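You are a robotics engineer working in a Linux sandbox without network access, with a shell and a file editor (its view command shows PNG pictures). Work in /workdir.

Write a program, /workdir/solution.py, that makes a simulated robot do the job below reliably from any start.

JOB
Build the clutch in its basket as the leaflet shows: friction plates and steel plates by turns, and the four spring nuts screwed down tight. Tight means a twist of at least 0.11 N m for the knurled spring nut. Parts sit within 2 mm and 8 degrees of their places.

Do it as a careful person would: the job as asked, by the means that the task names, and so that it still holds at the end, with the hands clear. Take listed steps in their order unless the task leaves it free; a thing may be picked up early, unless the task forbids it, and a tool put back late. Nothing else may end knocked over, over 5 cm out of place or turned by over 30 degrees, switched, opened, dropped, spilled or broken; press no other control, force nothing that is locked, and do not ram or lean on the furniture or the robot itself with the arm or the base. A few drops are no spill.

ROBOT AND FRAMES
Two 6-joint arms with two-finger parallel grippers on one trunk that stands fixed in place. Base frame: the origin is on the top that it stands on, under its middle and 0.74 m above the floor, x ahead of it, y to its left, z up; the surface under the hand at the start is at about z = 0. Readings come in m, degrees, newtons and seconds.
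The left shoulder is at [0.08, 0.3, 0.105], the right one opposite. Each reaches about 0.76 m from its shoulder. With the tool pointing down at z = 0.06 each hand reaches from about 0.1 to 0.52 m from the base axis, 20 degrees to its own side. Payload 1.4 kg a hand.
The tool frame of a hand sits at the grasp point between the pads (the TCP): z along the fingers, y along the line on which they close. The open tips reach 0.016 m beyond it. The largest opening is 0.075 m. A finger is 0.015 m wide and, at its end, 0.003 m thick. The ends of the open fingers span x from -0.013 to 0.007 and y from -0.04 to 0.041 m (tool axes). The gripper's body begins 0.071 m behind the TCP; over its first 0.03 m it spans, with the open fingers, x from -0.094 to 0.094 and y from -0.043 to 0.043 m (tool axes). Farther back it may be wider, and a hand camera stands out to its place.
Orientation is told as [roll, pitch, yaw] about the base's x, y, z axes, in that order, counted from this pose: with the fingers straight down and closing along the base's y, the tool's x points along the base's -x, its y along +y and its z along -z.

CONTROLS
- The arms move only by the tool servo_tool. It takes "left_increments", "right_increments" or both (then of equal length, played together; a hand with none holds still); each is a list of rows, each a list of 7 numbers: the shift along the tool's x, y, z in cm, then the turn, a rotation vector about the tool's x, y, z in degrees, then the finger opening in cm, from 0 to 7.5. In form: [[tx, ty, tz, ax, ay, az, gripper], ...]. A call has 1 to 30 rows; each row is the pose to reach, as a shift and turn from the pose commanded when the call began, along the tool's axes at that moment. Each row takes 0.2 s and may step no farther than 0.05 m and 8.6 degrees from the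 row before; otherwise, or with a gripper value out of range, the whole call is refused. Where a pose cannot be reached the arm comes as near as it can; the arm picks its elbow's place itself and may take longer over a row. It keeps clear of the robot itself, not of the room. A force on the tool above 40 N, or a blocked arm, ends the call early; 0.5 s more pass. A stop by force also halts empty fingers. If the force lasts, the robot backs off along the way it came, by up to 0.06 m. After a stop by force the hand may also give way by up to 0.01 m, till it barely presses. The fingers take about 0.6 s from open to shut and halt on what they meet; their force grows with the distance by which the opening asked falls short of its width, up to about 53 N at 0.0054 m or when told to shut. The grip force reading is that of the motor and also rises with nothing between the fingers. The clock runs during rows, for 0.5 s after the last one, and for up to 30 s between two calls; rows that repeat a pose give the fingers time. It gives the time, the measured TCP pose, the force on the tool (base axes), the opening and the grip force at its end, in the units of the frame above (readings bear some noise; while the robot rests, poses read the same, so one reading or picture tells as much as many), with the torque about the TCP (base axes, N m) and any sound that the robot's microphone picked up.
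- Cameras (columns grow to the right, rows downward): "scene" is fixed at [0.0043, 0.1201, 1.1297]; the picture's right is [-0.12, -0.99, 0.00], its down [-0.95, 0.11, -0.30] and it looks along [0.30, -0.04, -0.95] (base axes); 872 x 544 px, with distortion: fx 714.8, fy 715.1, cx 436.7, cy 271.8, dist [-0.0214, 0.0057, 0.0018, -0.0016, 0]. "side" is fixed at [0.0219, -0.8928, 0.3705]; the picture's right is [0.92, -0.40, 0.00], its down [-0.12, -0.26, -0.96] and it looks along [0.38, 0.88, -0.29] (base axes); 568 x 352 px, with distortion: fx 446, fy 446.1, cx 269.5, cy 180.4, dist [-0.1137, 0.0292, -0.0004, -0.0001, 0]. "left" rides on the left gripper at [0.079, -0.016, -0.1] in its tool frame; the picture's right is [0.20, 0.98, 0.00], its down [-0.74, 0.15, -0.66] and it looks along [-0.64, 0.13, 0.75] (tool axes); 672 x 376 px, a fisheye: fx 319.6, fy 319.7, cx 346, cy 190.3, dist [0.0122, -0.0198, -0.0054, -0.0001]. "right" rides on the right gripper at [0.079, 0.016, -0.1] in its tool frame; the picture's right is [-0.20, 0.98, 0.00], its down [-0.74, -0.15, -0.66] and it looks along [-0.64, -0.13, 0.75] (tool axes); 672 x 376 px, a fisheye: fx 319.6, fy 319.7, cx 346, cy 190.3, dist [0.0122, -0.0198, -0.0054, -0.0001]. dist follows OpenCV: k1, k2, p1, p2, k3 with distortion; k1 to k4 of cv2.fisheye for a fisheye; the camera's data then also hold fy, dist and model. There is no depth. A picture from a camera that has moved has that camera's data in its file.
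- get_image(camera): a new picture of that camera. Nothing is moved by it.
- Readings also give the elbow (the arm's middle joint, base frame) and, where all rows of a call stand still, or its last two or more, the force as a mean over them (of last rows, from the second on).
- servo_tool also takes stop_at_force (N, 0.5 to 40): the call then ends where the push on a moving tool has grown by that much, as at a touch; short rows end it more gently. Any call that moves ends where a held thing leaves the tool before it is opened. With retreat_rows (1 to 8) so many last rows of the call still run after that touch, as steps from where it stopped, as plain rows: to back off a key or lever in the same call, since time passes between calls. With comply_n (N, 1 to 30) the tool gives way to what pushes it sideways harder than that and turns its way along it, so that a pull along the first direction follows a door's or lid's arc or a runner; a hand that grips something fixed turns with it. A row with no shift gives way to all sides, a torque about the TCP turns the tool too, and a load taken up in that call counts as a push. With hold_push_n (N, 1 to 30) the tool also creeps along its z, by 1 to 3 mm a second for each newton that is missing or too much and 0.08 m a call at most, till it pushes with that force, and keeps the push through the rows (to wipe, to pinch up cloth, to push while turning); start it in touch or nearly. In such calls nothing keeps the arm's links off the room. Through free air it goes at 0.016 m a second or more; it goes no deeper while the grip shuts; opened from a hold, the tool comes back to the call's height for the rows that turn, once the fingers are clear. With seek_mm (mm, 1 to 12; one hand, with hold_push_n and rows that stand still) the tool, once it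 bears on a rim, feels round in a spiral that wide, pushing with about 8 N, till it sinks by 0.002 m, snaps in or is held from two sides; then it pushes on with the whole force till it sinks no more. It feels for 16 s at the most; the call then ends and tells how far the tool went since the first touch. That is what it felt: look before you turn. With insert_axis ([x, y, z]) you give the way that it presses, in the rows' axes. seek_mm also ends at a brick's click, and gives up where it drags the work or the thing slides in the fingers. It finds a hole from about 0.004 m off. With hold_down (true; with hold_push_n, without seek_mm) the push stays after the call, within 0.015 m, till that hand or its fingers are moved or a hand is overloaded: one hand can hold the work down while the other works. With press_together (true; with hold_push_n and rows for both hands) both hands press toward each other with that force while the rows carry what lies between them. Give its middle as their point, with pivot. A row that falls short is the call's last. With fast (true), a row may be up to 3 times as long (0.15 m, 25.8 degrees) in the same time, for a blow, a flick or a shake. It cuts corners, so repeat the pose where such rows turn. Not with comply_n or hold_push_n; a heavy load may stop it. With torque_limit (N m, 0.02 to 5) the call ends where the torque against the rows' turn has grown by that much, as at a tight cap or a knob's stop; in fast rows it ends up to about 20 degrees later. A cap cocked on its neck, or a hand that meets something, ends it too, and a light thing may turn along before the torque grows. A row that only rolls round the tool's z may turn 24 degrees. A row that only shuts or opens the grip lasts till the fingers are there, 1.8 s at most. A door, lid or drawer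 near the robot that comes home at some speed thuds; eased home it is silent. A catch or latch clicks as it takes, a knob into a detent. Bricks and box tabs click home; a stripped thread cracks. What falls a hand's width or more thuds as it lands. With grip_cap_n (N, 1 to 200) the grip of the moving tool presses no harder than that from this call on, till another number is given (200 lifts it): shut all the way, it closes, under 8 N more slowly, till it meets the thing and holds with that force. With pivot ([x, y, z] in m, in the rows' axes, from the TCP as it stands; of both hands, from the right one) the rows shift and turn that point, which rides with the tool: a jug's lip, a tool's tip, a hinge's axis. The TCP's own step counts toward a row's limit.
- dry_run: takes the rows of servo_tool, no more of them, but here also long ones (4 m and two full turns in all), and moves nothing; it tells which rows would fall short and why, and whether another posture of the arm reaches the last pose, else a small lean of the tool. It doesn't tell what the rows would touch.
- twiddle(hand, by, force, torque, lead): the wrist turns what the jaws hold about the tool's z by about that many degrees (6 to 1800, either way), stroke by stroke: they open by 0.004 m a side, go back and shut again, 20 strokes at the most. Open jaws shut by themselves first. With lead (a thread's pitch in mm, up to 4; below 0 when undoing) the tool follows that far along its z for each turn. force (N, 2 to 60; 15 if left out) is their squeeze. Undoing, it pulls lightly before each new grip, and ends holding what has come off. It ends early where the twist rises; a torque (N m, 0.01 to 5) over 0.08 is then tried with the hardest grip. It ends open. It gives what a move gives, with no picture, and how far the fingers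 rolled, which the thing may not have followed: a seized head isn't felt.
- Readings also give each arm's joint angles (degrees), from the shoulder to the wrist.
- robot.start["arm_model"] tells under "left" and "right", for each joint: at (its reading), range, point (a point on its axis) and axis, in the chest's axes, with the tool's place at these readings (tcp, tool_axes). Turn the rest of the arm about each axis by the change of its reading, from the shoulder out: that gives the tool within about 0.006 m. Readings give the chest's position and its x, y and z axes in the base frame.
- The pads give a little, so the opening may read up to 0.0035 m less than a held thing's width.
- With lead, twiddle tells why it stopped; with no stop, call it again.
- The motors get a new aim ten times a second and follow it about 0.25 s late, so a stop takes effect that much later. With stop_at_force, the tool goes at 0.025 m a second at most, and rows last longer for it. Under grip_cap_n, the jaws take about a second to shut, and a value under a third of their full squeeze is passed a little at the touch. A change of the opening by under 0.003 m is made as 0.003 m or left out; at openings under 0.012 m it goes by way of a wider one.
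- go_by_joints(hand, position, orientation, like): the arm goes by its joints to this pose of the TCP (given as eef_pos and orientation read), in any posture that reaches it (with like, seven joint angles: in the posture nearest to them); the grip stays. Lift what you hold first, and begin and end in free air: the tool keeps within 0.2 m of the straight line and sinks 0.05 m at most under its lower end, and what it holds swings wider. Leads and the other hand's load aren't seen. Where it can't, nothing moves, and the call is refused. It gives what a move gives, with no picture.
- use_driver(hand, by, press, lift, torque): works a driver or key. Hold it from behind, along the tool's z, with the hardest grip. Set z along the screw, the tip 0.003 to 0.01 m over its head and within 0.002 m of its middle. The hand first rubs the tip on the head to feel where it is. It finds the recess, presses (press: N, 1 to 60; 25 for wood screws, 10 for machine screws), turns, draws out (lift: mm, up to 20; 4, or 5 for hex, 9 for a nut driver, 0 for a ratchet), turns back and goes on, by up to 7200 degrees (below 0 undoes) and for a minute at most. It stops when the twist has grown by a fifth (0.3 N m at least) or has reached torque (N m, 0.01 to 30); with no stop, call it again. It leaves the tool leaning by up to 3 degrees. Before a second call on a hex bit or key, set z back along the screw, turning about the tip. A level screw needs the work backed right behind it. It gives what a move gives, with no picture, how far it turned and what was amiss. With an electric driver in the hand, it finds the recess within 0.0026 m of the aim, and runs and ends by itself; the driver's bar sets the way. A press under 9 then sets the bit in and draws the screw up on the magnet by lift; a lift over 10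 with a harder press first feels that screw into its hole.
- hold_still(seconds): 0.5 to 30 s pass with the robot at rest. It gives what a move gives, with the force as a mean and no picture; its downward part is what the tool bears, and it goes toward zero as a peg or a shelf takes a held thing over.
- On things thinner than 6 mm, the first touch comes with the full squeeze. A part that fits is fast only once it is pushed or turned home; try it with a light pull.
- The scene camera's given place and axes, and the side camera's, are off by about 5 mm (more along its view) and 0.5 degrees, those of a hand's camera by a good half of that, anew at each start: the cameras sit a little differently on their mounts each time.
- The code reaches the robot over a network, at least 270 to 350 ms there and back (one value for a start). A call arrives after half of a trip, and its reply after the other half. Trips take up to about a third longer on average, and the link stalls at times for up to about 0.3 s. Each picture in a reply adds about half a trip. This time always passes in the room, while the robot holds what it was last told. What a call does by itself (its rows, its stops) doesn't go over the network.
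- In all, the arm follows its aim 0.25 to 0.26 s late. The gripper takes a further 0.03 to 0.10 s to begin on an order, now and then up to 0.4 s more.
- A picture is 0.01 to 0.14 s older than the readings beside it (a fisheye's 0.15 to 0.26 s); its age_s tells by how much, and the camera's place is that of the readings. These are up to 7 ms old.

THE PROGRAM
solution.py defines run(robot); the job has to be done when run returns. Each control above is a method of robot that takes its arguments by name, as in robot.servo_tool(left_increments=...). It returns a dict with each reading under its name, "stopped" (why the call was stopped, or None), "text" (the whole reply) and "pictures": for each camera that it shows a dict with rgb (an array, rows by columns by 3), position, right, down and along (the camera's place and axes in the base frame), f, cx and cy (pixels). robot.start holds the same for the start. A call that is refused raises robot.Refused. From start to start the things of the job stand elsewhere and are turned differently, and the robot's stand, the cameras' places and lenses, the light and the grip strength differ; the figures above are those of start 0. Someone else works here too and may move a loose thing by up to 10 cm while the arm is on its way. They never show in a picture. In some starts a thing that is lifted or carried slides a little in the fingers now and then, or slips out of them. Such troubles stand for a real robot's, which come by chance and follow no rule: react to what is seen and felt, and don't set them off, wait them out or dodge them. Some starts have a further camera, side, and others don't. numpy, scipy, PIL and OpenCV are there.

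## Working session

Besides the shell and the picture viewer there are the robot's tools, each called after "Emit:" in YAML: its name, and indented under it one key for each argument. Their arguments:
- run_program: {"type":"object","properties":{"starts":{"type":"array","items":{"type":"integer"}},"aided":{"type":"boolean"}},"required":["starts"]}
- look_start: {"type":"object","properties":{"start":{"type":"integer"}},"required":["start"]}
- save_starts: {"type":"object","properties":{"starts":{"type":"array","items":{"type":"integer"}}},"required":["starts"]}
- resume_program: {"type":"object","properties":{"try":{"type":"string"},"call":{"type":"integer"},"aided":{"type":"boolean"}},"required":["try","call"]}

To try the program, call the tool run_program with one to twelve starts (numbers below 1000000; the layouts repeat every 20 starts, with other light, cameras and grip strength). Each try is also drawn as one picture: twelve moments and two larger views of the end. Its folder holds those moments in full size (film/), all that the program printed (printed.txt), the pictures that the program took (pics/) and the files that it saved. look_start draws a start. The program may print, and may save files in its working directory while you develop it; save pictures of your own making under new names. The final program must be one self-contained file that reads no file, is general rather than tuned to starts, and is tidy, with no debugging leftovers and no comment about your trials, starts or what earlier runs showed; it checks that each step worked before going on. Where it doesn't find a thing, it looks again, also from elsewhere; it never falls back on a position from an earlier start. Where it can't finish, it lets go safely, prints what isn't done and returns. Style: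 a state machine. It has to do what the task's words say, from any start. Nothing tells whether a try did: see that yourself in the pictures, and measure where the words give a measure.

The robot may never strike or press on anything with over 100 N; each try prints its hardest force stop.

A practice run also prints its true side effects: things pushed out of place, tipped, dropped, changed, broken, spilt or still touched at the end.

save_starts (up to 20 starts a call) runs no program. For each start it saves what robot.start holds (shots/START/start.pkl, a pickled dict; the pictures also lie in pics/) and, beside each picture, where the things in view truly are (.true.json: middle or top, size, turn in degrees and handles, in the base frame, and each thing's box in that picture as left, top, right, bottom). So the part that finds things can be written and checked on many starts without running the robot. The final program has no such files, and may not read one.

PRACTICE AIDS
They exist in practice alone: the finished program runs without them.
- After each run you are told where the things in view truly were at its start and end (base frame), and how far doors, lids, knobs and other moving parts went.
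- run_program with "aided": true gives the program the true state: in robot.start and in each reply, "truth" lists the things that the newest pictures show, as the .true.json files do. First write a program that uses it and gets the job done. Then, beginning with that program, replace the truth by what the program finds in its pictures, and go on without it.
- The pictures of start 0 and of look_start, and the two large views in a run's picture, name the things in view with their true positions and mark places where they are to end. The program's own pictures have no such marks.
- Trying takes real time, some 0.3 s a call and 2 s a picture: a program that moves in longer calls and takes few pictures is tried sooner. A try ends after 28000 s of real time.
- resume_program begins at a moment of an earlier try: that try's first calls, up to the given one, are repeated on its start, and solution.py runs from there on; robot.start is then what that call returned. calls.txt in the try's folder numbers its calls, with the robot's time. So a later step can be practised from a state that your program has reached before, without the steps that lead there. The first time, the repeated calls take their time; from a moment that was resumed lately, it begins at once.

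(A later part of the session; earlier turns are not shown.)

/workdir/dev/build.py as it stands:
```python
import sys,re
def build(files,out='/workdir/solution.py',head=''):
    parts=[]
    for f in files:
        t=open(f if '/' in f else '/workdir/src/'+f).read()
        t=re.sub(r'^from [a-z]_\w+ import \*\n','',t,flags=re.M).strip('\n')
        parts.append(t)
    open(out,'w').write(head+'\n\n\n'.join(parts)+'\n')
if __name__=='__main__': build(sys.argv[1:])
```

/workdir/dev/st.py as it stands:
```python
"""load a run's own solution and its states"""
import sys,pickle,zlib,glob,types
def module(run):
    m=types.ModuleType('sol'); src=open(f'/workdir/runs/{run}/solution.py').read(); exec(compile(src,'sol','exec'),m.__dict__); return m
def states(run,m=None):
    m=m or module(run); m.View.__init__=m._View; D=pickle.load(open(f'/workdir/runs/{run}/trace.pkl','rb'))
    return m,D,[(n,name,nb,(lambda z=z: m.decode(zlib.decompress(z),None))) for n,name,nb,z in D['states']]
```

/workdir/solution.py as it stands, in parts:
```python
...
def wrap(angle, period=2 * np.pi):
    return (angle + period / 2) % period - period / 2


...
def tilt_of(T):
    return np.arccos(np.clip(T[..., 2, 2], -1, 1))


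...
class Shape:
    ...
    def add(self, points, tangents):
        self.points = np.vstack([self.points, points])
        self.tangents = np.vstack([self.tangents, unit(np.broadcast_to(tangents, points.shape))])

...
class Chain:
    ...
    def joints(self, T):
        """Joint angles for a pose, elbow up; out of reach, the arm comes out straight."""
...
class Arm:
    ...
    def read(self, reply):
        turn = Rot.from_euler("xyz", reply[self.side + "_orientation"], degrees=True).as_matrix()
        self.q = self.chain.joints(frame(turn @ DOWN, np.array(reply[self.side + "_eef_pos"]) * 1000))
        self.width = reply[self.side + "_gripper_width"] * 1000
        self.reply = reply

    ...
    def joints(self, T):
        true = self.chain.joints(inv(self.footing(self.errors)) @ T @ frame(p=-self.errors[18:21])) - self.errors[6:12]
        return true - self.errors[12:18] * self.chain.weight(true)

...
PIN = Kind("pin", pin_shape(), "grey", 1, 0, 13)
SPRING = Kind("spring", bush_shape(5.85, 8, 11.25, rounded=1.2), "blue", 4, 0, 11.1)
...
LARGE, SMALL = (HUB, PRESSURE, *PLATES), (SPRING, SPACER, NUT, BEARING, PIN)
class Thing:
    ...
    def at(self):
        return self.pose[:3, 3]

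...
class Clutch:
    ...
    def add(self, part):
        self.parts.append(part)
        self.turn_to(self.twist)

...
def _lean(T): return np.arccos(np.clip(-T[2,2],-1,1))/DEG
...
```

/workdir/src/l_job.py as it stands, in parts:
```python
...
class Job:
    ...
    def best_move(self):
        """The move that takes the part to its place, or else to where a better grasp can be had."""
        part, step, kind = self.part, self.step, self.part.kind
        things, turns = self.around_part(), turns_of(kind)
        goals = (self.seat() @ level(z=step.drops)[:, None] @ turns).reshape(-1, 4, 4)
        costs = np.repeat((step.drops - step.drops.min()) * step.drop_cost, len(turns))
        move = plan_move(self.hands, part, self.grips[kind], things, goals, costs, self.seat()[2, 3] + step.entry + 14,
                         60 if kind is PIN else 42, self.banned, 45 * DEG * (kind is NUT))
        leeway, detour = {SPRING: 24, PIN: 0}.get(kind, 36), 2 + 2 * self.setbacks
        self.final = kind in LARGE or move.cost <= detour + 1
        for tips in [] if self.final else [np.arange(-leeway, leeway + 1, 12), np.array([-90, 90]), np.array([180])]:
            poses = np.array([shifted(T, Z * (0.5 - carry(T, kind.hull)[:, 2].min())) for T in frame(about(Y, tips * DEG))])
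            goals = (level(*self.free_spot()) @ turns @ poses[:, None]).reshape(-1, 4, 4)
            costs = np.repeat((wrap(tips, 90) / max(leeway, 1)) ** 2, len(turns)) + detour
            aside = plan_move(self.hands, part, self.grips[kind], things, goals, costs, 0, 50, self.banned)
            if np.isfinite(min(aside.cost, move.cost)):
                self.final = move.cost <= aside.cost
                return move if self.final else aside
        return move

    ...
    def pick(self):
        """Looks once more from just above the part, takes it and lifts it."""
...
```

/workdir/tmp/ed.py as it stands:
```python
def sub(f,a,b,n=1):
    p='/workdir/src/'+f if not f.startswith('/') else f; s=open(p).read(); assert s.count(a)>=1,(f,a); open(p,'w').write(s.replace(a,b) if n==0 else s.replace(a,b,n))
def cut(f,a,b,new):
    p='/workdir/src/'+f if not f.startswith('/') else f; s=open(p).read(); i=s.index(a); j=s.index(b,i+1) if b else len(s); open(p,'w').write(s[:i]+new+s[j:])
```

Emit:
resume_program:
  try: "027_start43"
  call: 1243

```text
start 43: the program ran to its end; ended at 3328 s after 473 calls; force stops 0; side effects: none; picture: runs/033_start43/film.png
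truly, at the start (base frame, m): clutch basket middle [0.324, -0.036, 0.035], turned -90.0 degrees; hub spacer middle [0.643, 0.227, 0.004], turned -5.0 degrees; clutch hub middle [0.469, -0.047, 0.032], turned -90.0 degrees; friction plate middle [0.284, 0.342, 0.019], turned -95.0 degrees; steel plate middle [0.285, -0.268, 0.018], turned -94.0 degrees; friction plate middle [0.271, 0.199, 0.019], turned -95.0 degrees; steel plate middle [0.274, -0.412, 0.018], turned -94.0 degrees; friction plate middle [0.427, 0.33, 0.019], turned -95.0 degrees; steel plate middle [0.429, -0.279, 0.018], turned -94.0 degrees; friction plate middle [0.415, 0.186, 0.019], turned -95.0 degrees; red pressure plate middle [0.417, -0.395, 0.029], turned 165.0 degrees; lifter bearing middle [0.127, -0.2, 0.006], turned 16.0 degrees; lifter pin middle [0.199, -0.112, 0.013], turned 38.0 degrees; clutch spring middle [0.128, 0.171, 0.011], turned 22.0 degrees; clutch spring middle [0.276, 0.087, 0.02], turned 83.0 degrees; clutch spring middle [0.324, 0.081, 0.02], turned 72.0 degrees
truly, at the end (base frame, m): clutch basket middle [0.324, -0.036, 0.035], turned -90.0 degrees; clutch hub middle [0.325, -0.035, 0.072], turned -91.0 degrees; friction plate middle [0.324, -0.036, 0.046], turned -30.0 degrees; friction plate middle [0.325, -0.035, 0.051], turned 91.0 degrees; friction plate middle [0.325, -0.036, 0.056], turned -90.0 degrees; friction plate middle [0.325, -0.036, 0.061], turned -90.0 degrees; red pressure plate middle [0.325, -0.036, 0.075], turned 0.0 degrees; lifter bearing middle [0.325, -0.036, 0.087], turned 67.0 degrees; lifter pin middle [0.325, -0.036, 0.093], turned 32.0 degrees; clutch spring middle [0.345, -0.016, 0.082], turned 68.0 degrees; clutch spring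 middle [0.304, -0.014, 0.082], turned -101.0 degrees; clutch spring middle [0.304, -0.056, 0.082], turned 143.0 degrees; clutch spring middle [0.344, -0.056, 0.082], turned -70.0 degrees; knurled spring nut middle [0.225, -0.176, 0.015], turned -51.0 degrees; knurled spring nut middle [0.175, 0.0, 0.006], turned -8.0 degrees; knurled spring nut middle [0.348, -0.159, 0.015], turned 22.0 degrees
Not done: nut, nut, nut, nut
t 3328 cpu 68
```

```bash
cd /workdir; cat runs/033_start43/trace.txt | grep -v "basket\|dry\]" | cut -c1-150 | head -70; grep -c . runs/033_start43/trace.txt; grep -E "^[0-9]+ t" runs/033_start43/trace.txt | awk '{printf "%s ",$3}'
```

```text
1243 t0 screw 
    DUE v0 nut 0.66 n84 [ 0.3 -0.3 -1.5] [ 0.6 -0.  -0. ] twist 0.1
    turned 0 stops 0 sweep 150
1244 t0 turn_over 
1246 t2482 plan 
    right ASIDE cost 6.1 at [308.3 -17.8  99.5] tilt 180 lean 0/0 goal z 7 gap 6 held [ 0. -0. 10.] 1s
1250 t2482 pick 
    v1 nut 0.68 n83 d [1.3 0.5 0.1] [-0.  -0.4  0. ]
    arrive 3 [0.2 0.3 1.7]
    width 18.5 held [-0.2 -0.  11.1]
1262 t2507 study_load 
    v2 nut 0.73 n46 d [ 0.   0.1 -0.5] [0.  0.2 0. ]
    v2 nut 0.73 n46 d [ 0.2  0.  -0.3] [ 0.   0.3 -0. ]
    width 18.5 held [-0.2 -0.1 11.5]
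1263 t2507 set_aside 
    arrive 2 [-0.3  0.7  1.3]
1271 t2529 inspect 
    v3 nut 0.00 at [180.    0.6  10. ] tilt 0
    v3 nut 0.65 at [181.3   0.    6.6] tilt 0
1279 t2540 plan 
    left ASIDE cost 8.4 at [181.3   0.    6. ] tilt 180 lean 0/0 goal z 7 gap 6 held [-0. -0. 12.] 3s
1286 t2554 pick 
    v5 nut 0.61 n89 d [-0.6  2.   0.2] [ 0.1 -0.8 -0. ]
    arrive 1 [-0.9  0.7 -0.5]
    width 18.5 held [ 0.2 -0.  10.9]
1295 t2575 study_load 
    v6 nut 0.80 n45 d [-0.1 -0.2  0.7] [ 0.3  0.1 -0. ]
    v6 nut 0.79 n45 d [-0.  -0.1  0.5] [ 0.3  0.  -0. ]
    width 18.5 held [ 0.4 -0.1 10.2]
1296 t2575 set_aside 
    arrive 4 [-0.   0.   1.4]
1307 t2599 inspect 
    v7 nut 0.00 at [179.5   3.   10. ] tilt 0
    v7 nut 0.75 at [180.2   0.7   8. ] tilt 1
1315 t2609 plan 
    left ASIDE cost 10.4 at [180.2   0.7   6. ] tilt 180 lean 0/0 goal z 7 gap 6 held [-0. -0. 12.] 4s
1319 t2609 pick 
    v9 nut 0.60 n89 d [0.9 0.2 0.2] [ 0.2 -0.3  0. ]
    arrive 2 [-0.2  0.8 -1.2]
    width 18.5 held [-0.3 -0.  10.7]
1329 t2636 study_load 
    v10 nut 0.74 n48 d [ 0.2 -0.3  0.5] [-0.2 -0.4 -0. ]
    v10 nut 0.74 n48 d [ 0.2 -0.3  0.5] [-0.2 -0.4 -0. ]
    width 18.5 held [-0.7 -0.  10.2]
1330 t2636 set_aside 
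    arrive 4 [ 1.3 -1.2  2.1]
1341 t2660 inspect 
    v11 nut 0.00 at [180.7   1.8  10. ] tilt 0
    v11 nut 0.72 at [181.   -0.3   7.8] tilt 1
1349 t2671 plan 
    left ASIDE cost 12.4 at [181.   -0.3   6. ] tilt 180 lean 0/0 goal z 7 gap 6 held [-0. -0. 12.] 4s
1353 t2671 pick 
    v13 nut 0.63 n88 d [ 0.4 -0.3  0.2] [ 0.2 -0.2 -0. ]
    arrive 3 [ 0.2 -0.5  1.1]
    width 18.5 held [ 0.5 -0.  12.5]
1365 t2702 study_load 
    v14 nut 0.77 n49 d [-0.8  0.4  0.4] [-0.2 -0.1  0. ]
    v14 nut 0.76 n49 d [-0.6  0.3  0.2] [-0.2 -0.1 -0. ]
    width 18.5 held [ 1.3 -0.1 12.1]
1366 t2702 set_aside 
    arrive 1 [-0.1  0.1  1.1]
1371 t2714 inspect 
    v15 nut 0.00 at [179.8   0.5  10. ] tilt 0
    v15 nut 0.73 at [180.2   1.6   8.3] tilt 1
1379 t2725 plan 
    left ASIDE cost 14.4 at [180.2   1.6   6. ] tilt 180 lean 0/0 goal z 7 gap 6 held [-0. -0. 12.] 3s
1383 t2725 pick 
    v17 nut 0.62 n89 d [0.9 0.2 0.2] [-0.  -0.1 -0. ]
    arrive 1 [-0.2 -0.2 -0.6]
    width 18.5 held [-0.4 -0.  10.8]
227
screw turn_over plan pick study_load set_aside inspect plan pick study_load set_aside inspect plan pick study_load set_aside inspect plan pick study_load set_aside inspect plan pick study_load set_aside inspect plan pick study_load set_aside inspect plan pick study_load set_aside inspect plan pick study_load set_aside inspect plan pick study_load set_aside inspect plan pick study_load set_aside inspect plan pick study_load set_aside inspect plan pick study_load set_aside inspect plan pick study_load set_aside inspect plan pick study_load set_aside inspect plan pick study_load set_aside 
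```

```bash
cd /workdir/tmp; cat > e1.py <<'EOF'
from ed import *
J='l_job.py'
sub(J,'''        leeway, detour = {SPRING: 24, PIN: 0}.get(kind, 36), 2 + 2 * self.setbacks
        self.final = kind in LARGE or move.cost <= detour + 1
        for tips in [] if self.final else [np.arange(-leeway, leeway + 1, 12), np.array([-90, 90]), np.array([180])]:
''','''        leeway, detour = {SPRING: 24, PIN: 0}.get(kind, 36), 2 + 2 * self.setbacks
        standing, lying = np.arange(-leeway, leeway + 1, 12), np.add.outer([-90, 90], np.arange(-20, 21, 10)).ravel()
        self.final = kind in LARGE or move.cost <= detour + 1
        for tips in () if self.final else (standing, lying, standing + 180):
''')
sub(J,'(wrap(tips, 90) / max(leeway, 1)) ** 2','(wrap(tips, 90) / max(leeway, 24)) ** 2')
EOF
python3 e1.py; cd ..; python3 dev/mk.py resume=027_start43:1243 stop=18 >/dev/null; cat > tmp/p2.py <<'EOF'
# replay best_move of a recorded plan state with the current solution.py
import sys,types,time; sys.path[:0]=['/workdir/dev']
import st, numpy as np
m=types.ModuleType('sol'); exec(compile(open('/workdir/solution.py').read(),'sol','exec'),m.__dict__)
for spec in sys.argv[1:]:
    run,call=spec.split(':'); _,D,S=st.states(run,m)
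    job=[s for s in S if s[1]=='plan' and s[0]>=int(call)][0][3](); t=time.time()
    for h in job.hands: h.barred=[]
    v=job.best_move(); P=job.part
    print(spec,P.kind.name,P.at.round(),'tilt %.0f'%(m.tilt_of(P.pose)/m.DEG),'final' if job.final else 'aside','cost %.1f'%v.cost,*([v.arm.side,'lean %.0f/%.0f'%(m._lean(v.pick@v.grip),m._lean(v.goal@v.grip)),'goal tilt %.0f'%(m.tilt_of(v.goal)/m.DEG),'gap',v.gap,'q',v.arm.joints(v.pick@v.grip)/m.DEG] if v.arm else []),'%.0fs'%(time.time()-t))
EOF
python3 tmp/p2.py 033_start43:1246 033_start43:1279 027_start36:0 027_start43:0; grep -n "no way to grasp" runs/027*/trace.txt | head -20
```

```text
033_start43:1246 nut [308. -18.  99.] tilt 180 aside cost 8.3 right lean 40/30 goal tilt 110 gap 6 q [ 72.8 -73.6  90.3  70.6 -41.   92.4] 1s
033_start43:1279 nut [181.   0.   6.] tilt 180 aside cost 10.8 left lean 40/30 goal tilt 110 gap 6 q [-86.9 -45.8  72.5  93.7  28.8 -45.5] 3s
027_start36:0 spacer [140. 238.   4.] tilt 0 final cost 3.0 left lean 10/10 goal tilt 0 gap 6 q [  -5.2 -111.2  136.1   75.5   -7.3   42.3] 19s
027_start43:0 spacer [652. 215.   4.] tilt 0 aside cost 5.7 left lean 45/21 goal tilt 24 gap 6 q [ -0.6 -34.7  41.2  50.9 -31.2 -37.4] 2s
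runs/027_start34/trace.txt:859:  TROUBLE no way to grasp the nut
runs/027_start34/trace.txt:877:  TROUBLE no way to grasp the nut
runs/027_start36/trace.txt:14:  TROUBLE no way to grasp the spacer
runs/027_start36/trace.txt:25:  TROUBLE no way to grasp the spacer
runs/027_start36/trace.txt:34:  TROUBLE no way to grasp the spacer
runs/027_start36/trace.txt:45:  TROUBLE no way to grasp the spacer
runs/027_start36/trace.txt:55:  TROUBLE no way to grasp the spacer
runs/027_start36/trace.txt:65:  TROUBLE no way to grasp the spacer
runs/027_start36/trace.txt:75:  TROUBLE no way to grasp the spacer
runs/027_start36/trace.txt:84:  TROUBLE no way to grasp the spacer
runs/027_start36/trace.txt:93:  TROUBLE no way to grasp the spacer
runs/027_start36/trace.txt:102:  TROUBLE no way to grasp the spacer
runs/027_start36/trace.txt:111:  TROUBLE no way to grasp the spacer
runs/027_start36/trace.txt:120:  TROUBLE no way to grasp the spacer
runs/027_start36/trace.txt:129:  TROUBLE no way to grasp the spacer
runs/027_start43/trace.txt:8:  TROUBLE no way to grasp the spacer
runs/027_start43/trace.txt:16:  TROUBLE no way to grasp the spacer
runs/027_start43/trace.txt:24:  TROUBLE no way to grasp the spacer
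runs/027_start43/trace.txt:32:  TROUBLE no way to grasp the spacer
runs/027_start43/trace.txt:40:  TROUBLE no way to grasp the spacer
```

```bash
cd /workdir; for r in 34 43 48 50; do grep -B1 "no way to grasp" runs/027_start$r/trace.txt | grep -E "^[0-9]+ t" | awk -v r=$r '{printf "027_start%s:%s ",r,$1}'; echo; done; awk '/ plan /{c=$1} /no way to grasp/{printf "%s:%s ",FILENAME,c}' runs/027_start{34,43,48,50}/trace.txt | sed 's#runs/##g; s#/trace.txt##g' | tr ' ' '\n' | awk -F: '!s[$1]++ || NR%6==0' > tmp/l.txt; python3 tmp/p2.py $(cat tmp/l.txt)
```

```text
027_start43:98 027_start43:113 027_start43:128 027_start43:143 027_start43:158 027_start43:173 027_start43:188 027_start43:203 027_start43:218 
027_start48:838 027_start48:1158 
027_start50:830 027_start50:847 027_start50:863 027_start50:880 027_start50:897 027_start50:915 027_start50:932 027_start50:948 027_start50:965 027_start50:982 027_start50:999 027_start50:1016 
027_start34:1329 nut [ 55. -88.   6.] tilt 0 final cost 0.5 left lean 0/0 goal tilt 0 gap 6 q [-83.3 -65.1  84.1  71.7  -2.6 104.6] 1s
027_start43:98 spacer [652. 215.   4.] tilt 0 aside cost 5.7 left lean 45/21 goal tilt 24 gap 6 q [ -0.6 -34.7  41.2  50.9 -31.2 -37.4] 3s
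027_start43:143 spacer [651. 215.   4.] tilt 0 aside cost 11.8 left lean 45/21 goal tilt 24 gap 6 q [ -0.3 -33.2  38.1  53.9 -32.8 -40.2] 3s
027_start48:838 nut [195. -32.  -5.] tilt 0 aside cost inf 47s
027_start50:812 spring [159. 255.   8.] tilt 90 aside cost 7.7 left lean 20/46 goal tilt 24 gap 6 q [-15.  -88.  121.3  77.4  -5.4   8.3] 3s
027_start50:880 spring [160. 255.   8.] tilt 90 aside cost 15.6 left lean 20/46 goal tilt 24 gap 6 q [-15.5 -88.3 121.5  77.6  -5.2   7.8] 3s
027_start50:982 spring [160. 255.   8.] tilt 90 aside cost 27.6 left lean 20/46 goal tilt 24 gap 6 q [-15.4 -88.4 121.5  77.5  -5.3   8.1] 3s
```

Emit:
resume_program:
  try: "027_start43"
  call: 1243

```text
start 43: the program ran to its end; ended at 3082 s after 240 calls; force stops 0; side effects: none; picture: runs/034_start43/film.png
truly, at the start (base frame, m): clutch basket middle [0.324, -0.036, 0.035], turned -90.0 degrees; hub spacer middle [0.643, 0.227, 0.004], turned -5.0 degrees; clutch hub middle [0.469, -0.047, 0.032], turned -90.0 degrees; friction plate middle [0.284, 0.342, 0.019], turned -95.0 degrees; steel plate middle [0.285, -0.268, 0.018], turned -94.0 degrees; friction plate middle [0.271, 0.199, 0.019], turned -95.0 degrees; steel plate middle [0.274, -0.412, 0.018], turned -94.0 degrees; friction plate middle [0.427, 0.33, 0.019], turned -95.0 degrees; steel plate middle [0.429, -0.279, 0.018], turned -94.0 degrees; friction plate middle [0.415, 0.186, 0.019], turned -95.0 degrees; red pressure plate middle [0.417, -0.395, 0.029], turned 165.0 degrees; lifter bearing middle [0.127, -0.2, 0.006], turned 16.0 degrees; lifter pin middle [0.199, -0.112, 0.013], turned 38.0 degrees; clutch spring middle [0.128, 0.171, 0.011], turned 22.0 degrees; clutch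 spring middle [0.276, 0.087, 0.02], turned 83.0 degrees; clutch spring middle [0.324, 0.081, 0.02], turned 72.0 degrees
truly, at the end (base frame, m): clutch basket middle [0.324, -0.036, 0.035], turned -90.0 degrees; clutch hub middle [0.324, -0.035, 0.072], turned -92.0 degrees; friction plate middle [0.324, -0.035, 0.046], turned -30.0 degrees; friction plate middle [0.324, -0.036, 0.051], turned 90.0 degrees; friction plate middle [0.324, -0.036, 0.056], turned -90.0 degrees; friction plate middle [0.324, -0.036, 0.061], turned -90.0 degrees; red pressure plate middle [0.324, -0.035, 0.075], turned -1.0 degrees; lifter bearing middle [0.325, -0.035, 0.087], turned 65.0 degrees; lifter pin middle [0.325, -0.035, 0.093], turned 28.0 degrees; clutch spring middle [0.345, -0.016, 0.082], turned 66.0 degrees; clutch spring middle [0.304, -0.055, 0.082], turned 144.0 degrees; clutch spring middle [0.344, -0.056, 0.082], turned -70.0 degrees; knurled spring nut middle [0.225, -0.176, 0.015], turned -51.0 degrees; knurled spring nut middle [0.305, -0.014, 0.101], turned 152.0 degrees; knurled spring nut middle [0.348, -0.159, 0.015], turned 22.0 degrees; knurled spring nut middle [0.387, -0.178, 0.015], turned -94.0 degrees
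t 3082 cpu 20
```

```bash
cd /workdir; cat runs/034_start43/trace.txt | grep -E "^[0-9]+ t|cost|DUE|TROUBLE|turned|twist rose|torque" | cut -c1-130 | awk '!/screw/' | head -62
```

```text
    DUE v0 nut 0.66 n84 [ 0.2 -0.4 -1.5] [ 0.6 -0.1 -0. ] twist 0.0
    turned 0 stops 0 sweep 150
1244 t0 turn_over 
1246 t2482 plan 
    right ASIDE cost 8.3 at [308.3 -17.8  99.5] tilt 180 lean 40/30 goal z 12 gap 6 held [-2. -0. 12.] 1s
1250 t2482 pick 
1258 t2500 study_load 
1259 t2500 set_aside 
1266 t2519 inspect 
1276 t2535 plan 
    left ASIDE cost 10.1 at [178.   -0.5   9.8] tilt 90 lean 30/36 goal z 10 gap 6 held [ 0. -0. 10.] 1s
1283 t2547 pick 
1295 t2576 study_load 
1296 t2576 set_aside 
1307 t2602 inspect 
1315 t2613 plan 
    right final cost 0.5 at [176.9  -1.3   6. ] tilt 0 lean 0/0 goal z 107 gap 6 held [-0. -0. 12.] 2s
1321 t2624 pick 
1332 t2649 study_load 
1333 t2649 align 
1342 t2671 lower 
1342 t2671 catch_thread 
    DUE v13 nut 0.68 n46 [ 0.1 -0.1  5.9] [-0.1  0.1 -0. ] twist -0.6
1346 t2685 release 
1348 t2691 reach_nut 
    DUE v14 nut 0.66 n87 [ 0.2 -0.   5.7] [ 0.5  0.2 -0. ] twist -0.6
    turned 150 stops 0 sweep 150
    DUE v15 nut 0.69 n83 [ 0.1 -0.1  4.9] [ 0.3  0.2 -0. ] twist -0.7
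    turned 300 stops 0 sweep 150
    DUE v16 nut 0.69 n78 [-0.  -0.1  4.6] [ 0.1  0.2 -0. ] twist -0.6
    turned 450 stops 0 sweep 150
    DUE v17 nut 0.67 n83 [-0.  -0.1  4. ] [0.3 0.3 0. ] twist -0.3
    turned 600 stops 0 sweep 150
    DUE v18 nut 0.67 n83 [-0.2 -0.1  3.7] [ 0.1  0.2 -0. ] twist -0.5
    turned 750 stops 0 sweep 150
    DUE v19 nut 0.68 n74 [-0.3 -0.   3.5] [-0.2 -0.  -0. ] twist -0.9
    turned 900 stops 0 sweep 150
    DUE v20 nut 0.66 n78 [-0.2  0.   3.1] [ 0. -0.  0.] twist -1.2
    turned 1050 stops 0 sweep 150
    DUE v21 nut 0.69 n78 [-0.2 -0.   2.5] [ 0.1  0.1 -0. ] twist -1.3
    turned 1200 stops 0 sweep 150
    DUE v22 nut 0.65 n82 [-0.1 -0.1  2.1] [0.1 0.  0. ] twist -1.2
    turned 1350 stops 0 sweep 150
    DUE v23 nut 0.71 n83 [-0.2 -0.   1.8] [0.1 0.1 0. ] twist -1.3
    turned 1500 stops 0 sweep 150
    DUE v24 nut 0.65 n84 [-0.2 -0.   1.2] [-0.  -0.2 -0. ] twist -1.3
    turned 1650 stops 0 sweep 150
    DUE v25 nut 0.64 n82 [-0.1 -0.1  0.6] [-0.1 -0.6  0. ] twist -1.5
    turned 1800 stops 0 sweep 150
    DUE v26 nut 0.63 n77 [-0.4  0.   0.3] [ 0.2 -0.1  0. ] twist -1.8
    turned 1950 stops 0 sweep 150
    DUE v27 nut 0.62 n84 [-0.5  0.   0.1] [-0. -0. -0.] twist -2.2
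    [1461 servo_tool] stopped in row 17 (right hand): the torque grew by the amount asked; the commanded pose is now the measured 
    turned 2045 stops 1 sweep 150
    DUE v28 nut 0.60 n83 [ 0.3 -0.3 -0.8] [ 0.1  0.1 -0. ] twist -2.0
    [1471 servo_tool] stopped in row 3 (right hand): the torque grew by the amount asked; the commanded pose is now the measured o
    turned 2050 stops 2 sweep 150
1474 t3066 check 
    DUE v29 nut 0.66 n83 [-0.1 -0.2 -0. ] [ 0.3 -0.7  0. ] twist -2.7
1478 t3069 survey 
1483 t3082 choose nut #18
```

```bash
cd /workdir; cp -r src tmp/src_v5; python3 dev/mk.py >/dev/null
```

```text
(no output)
```

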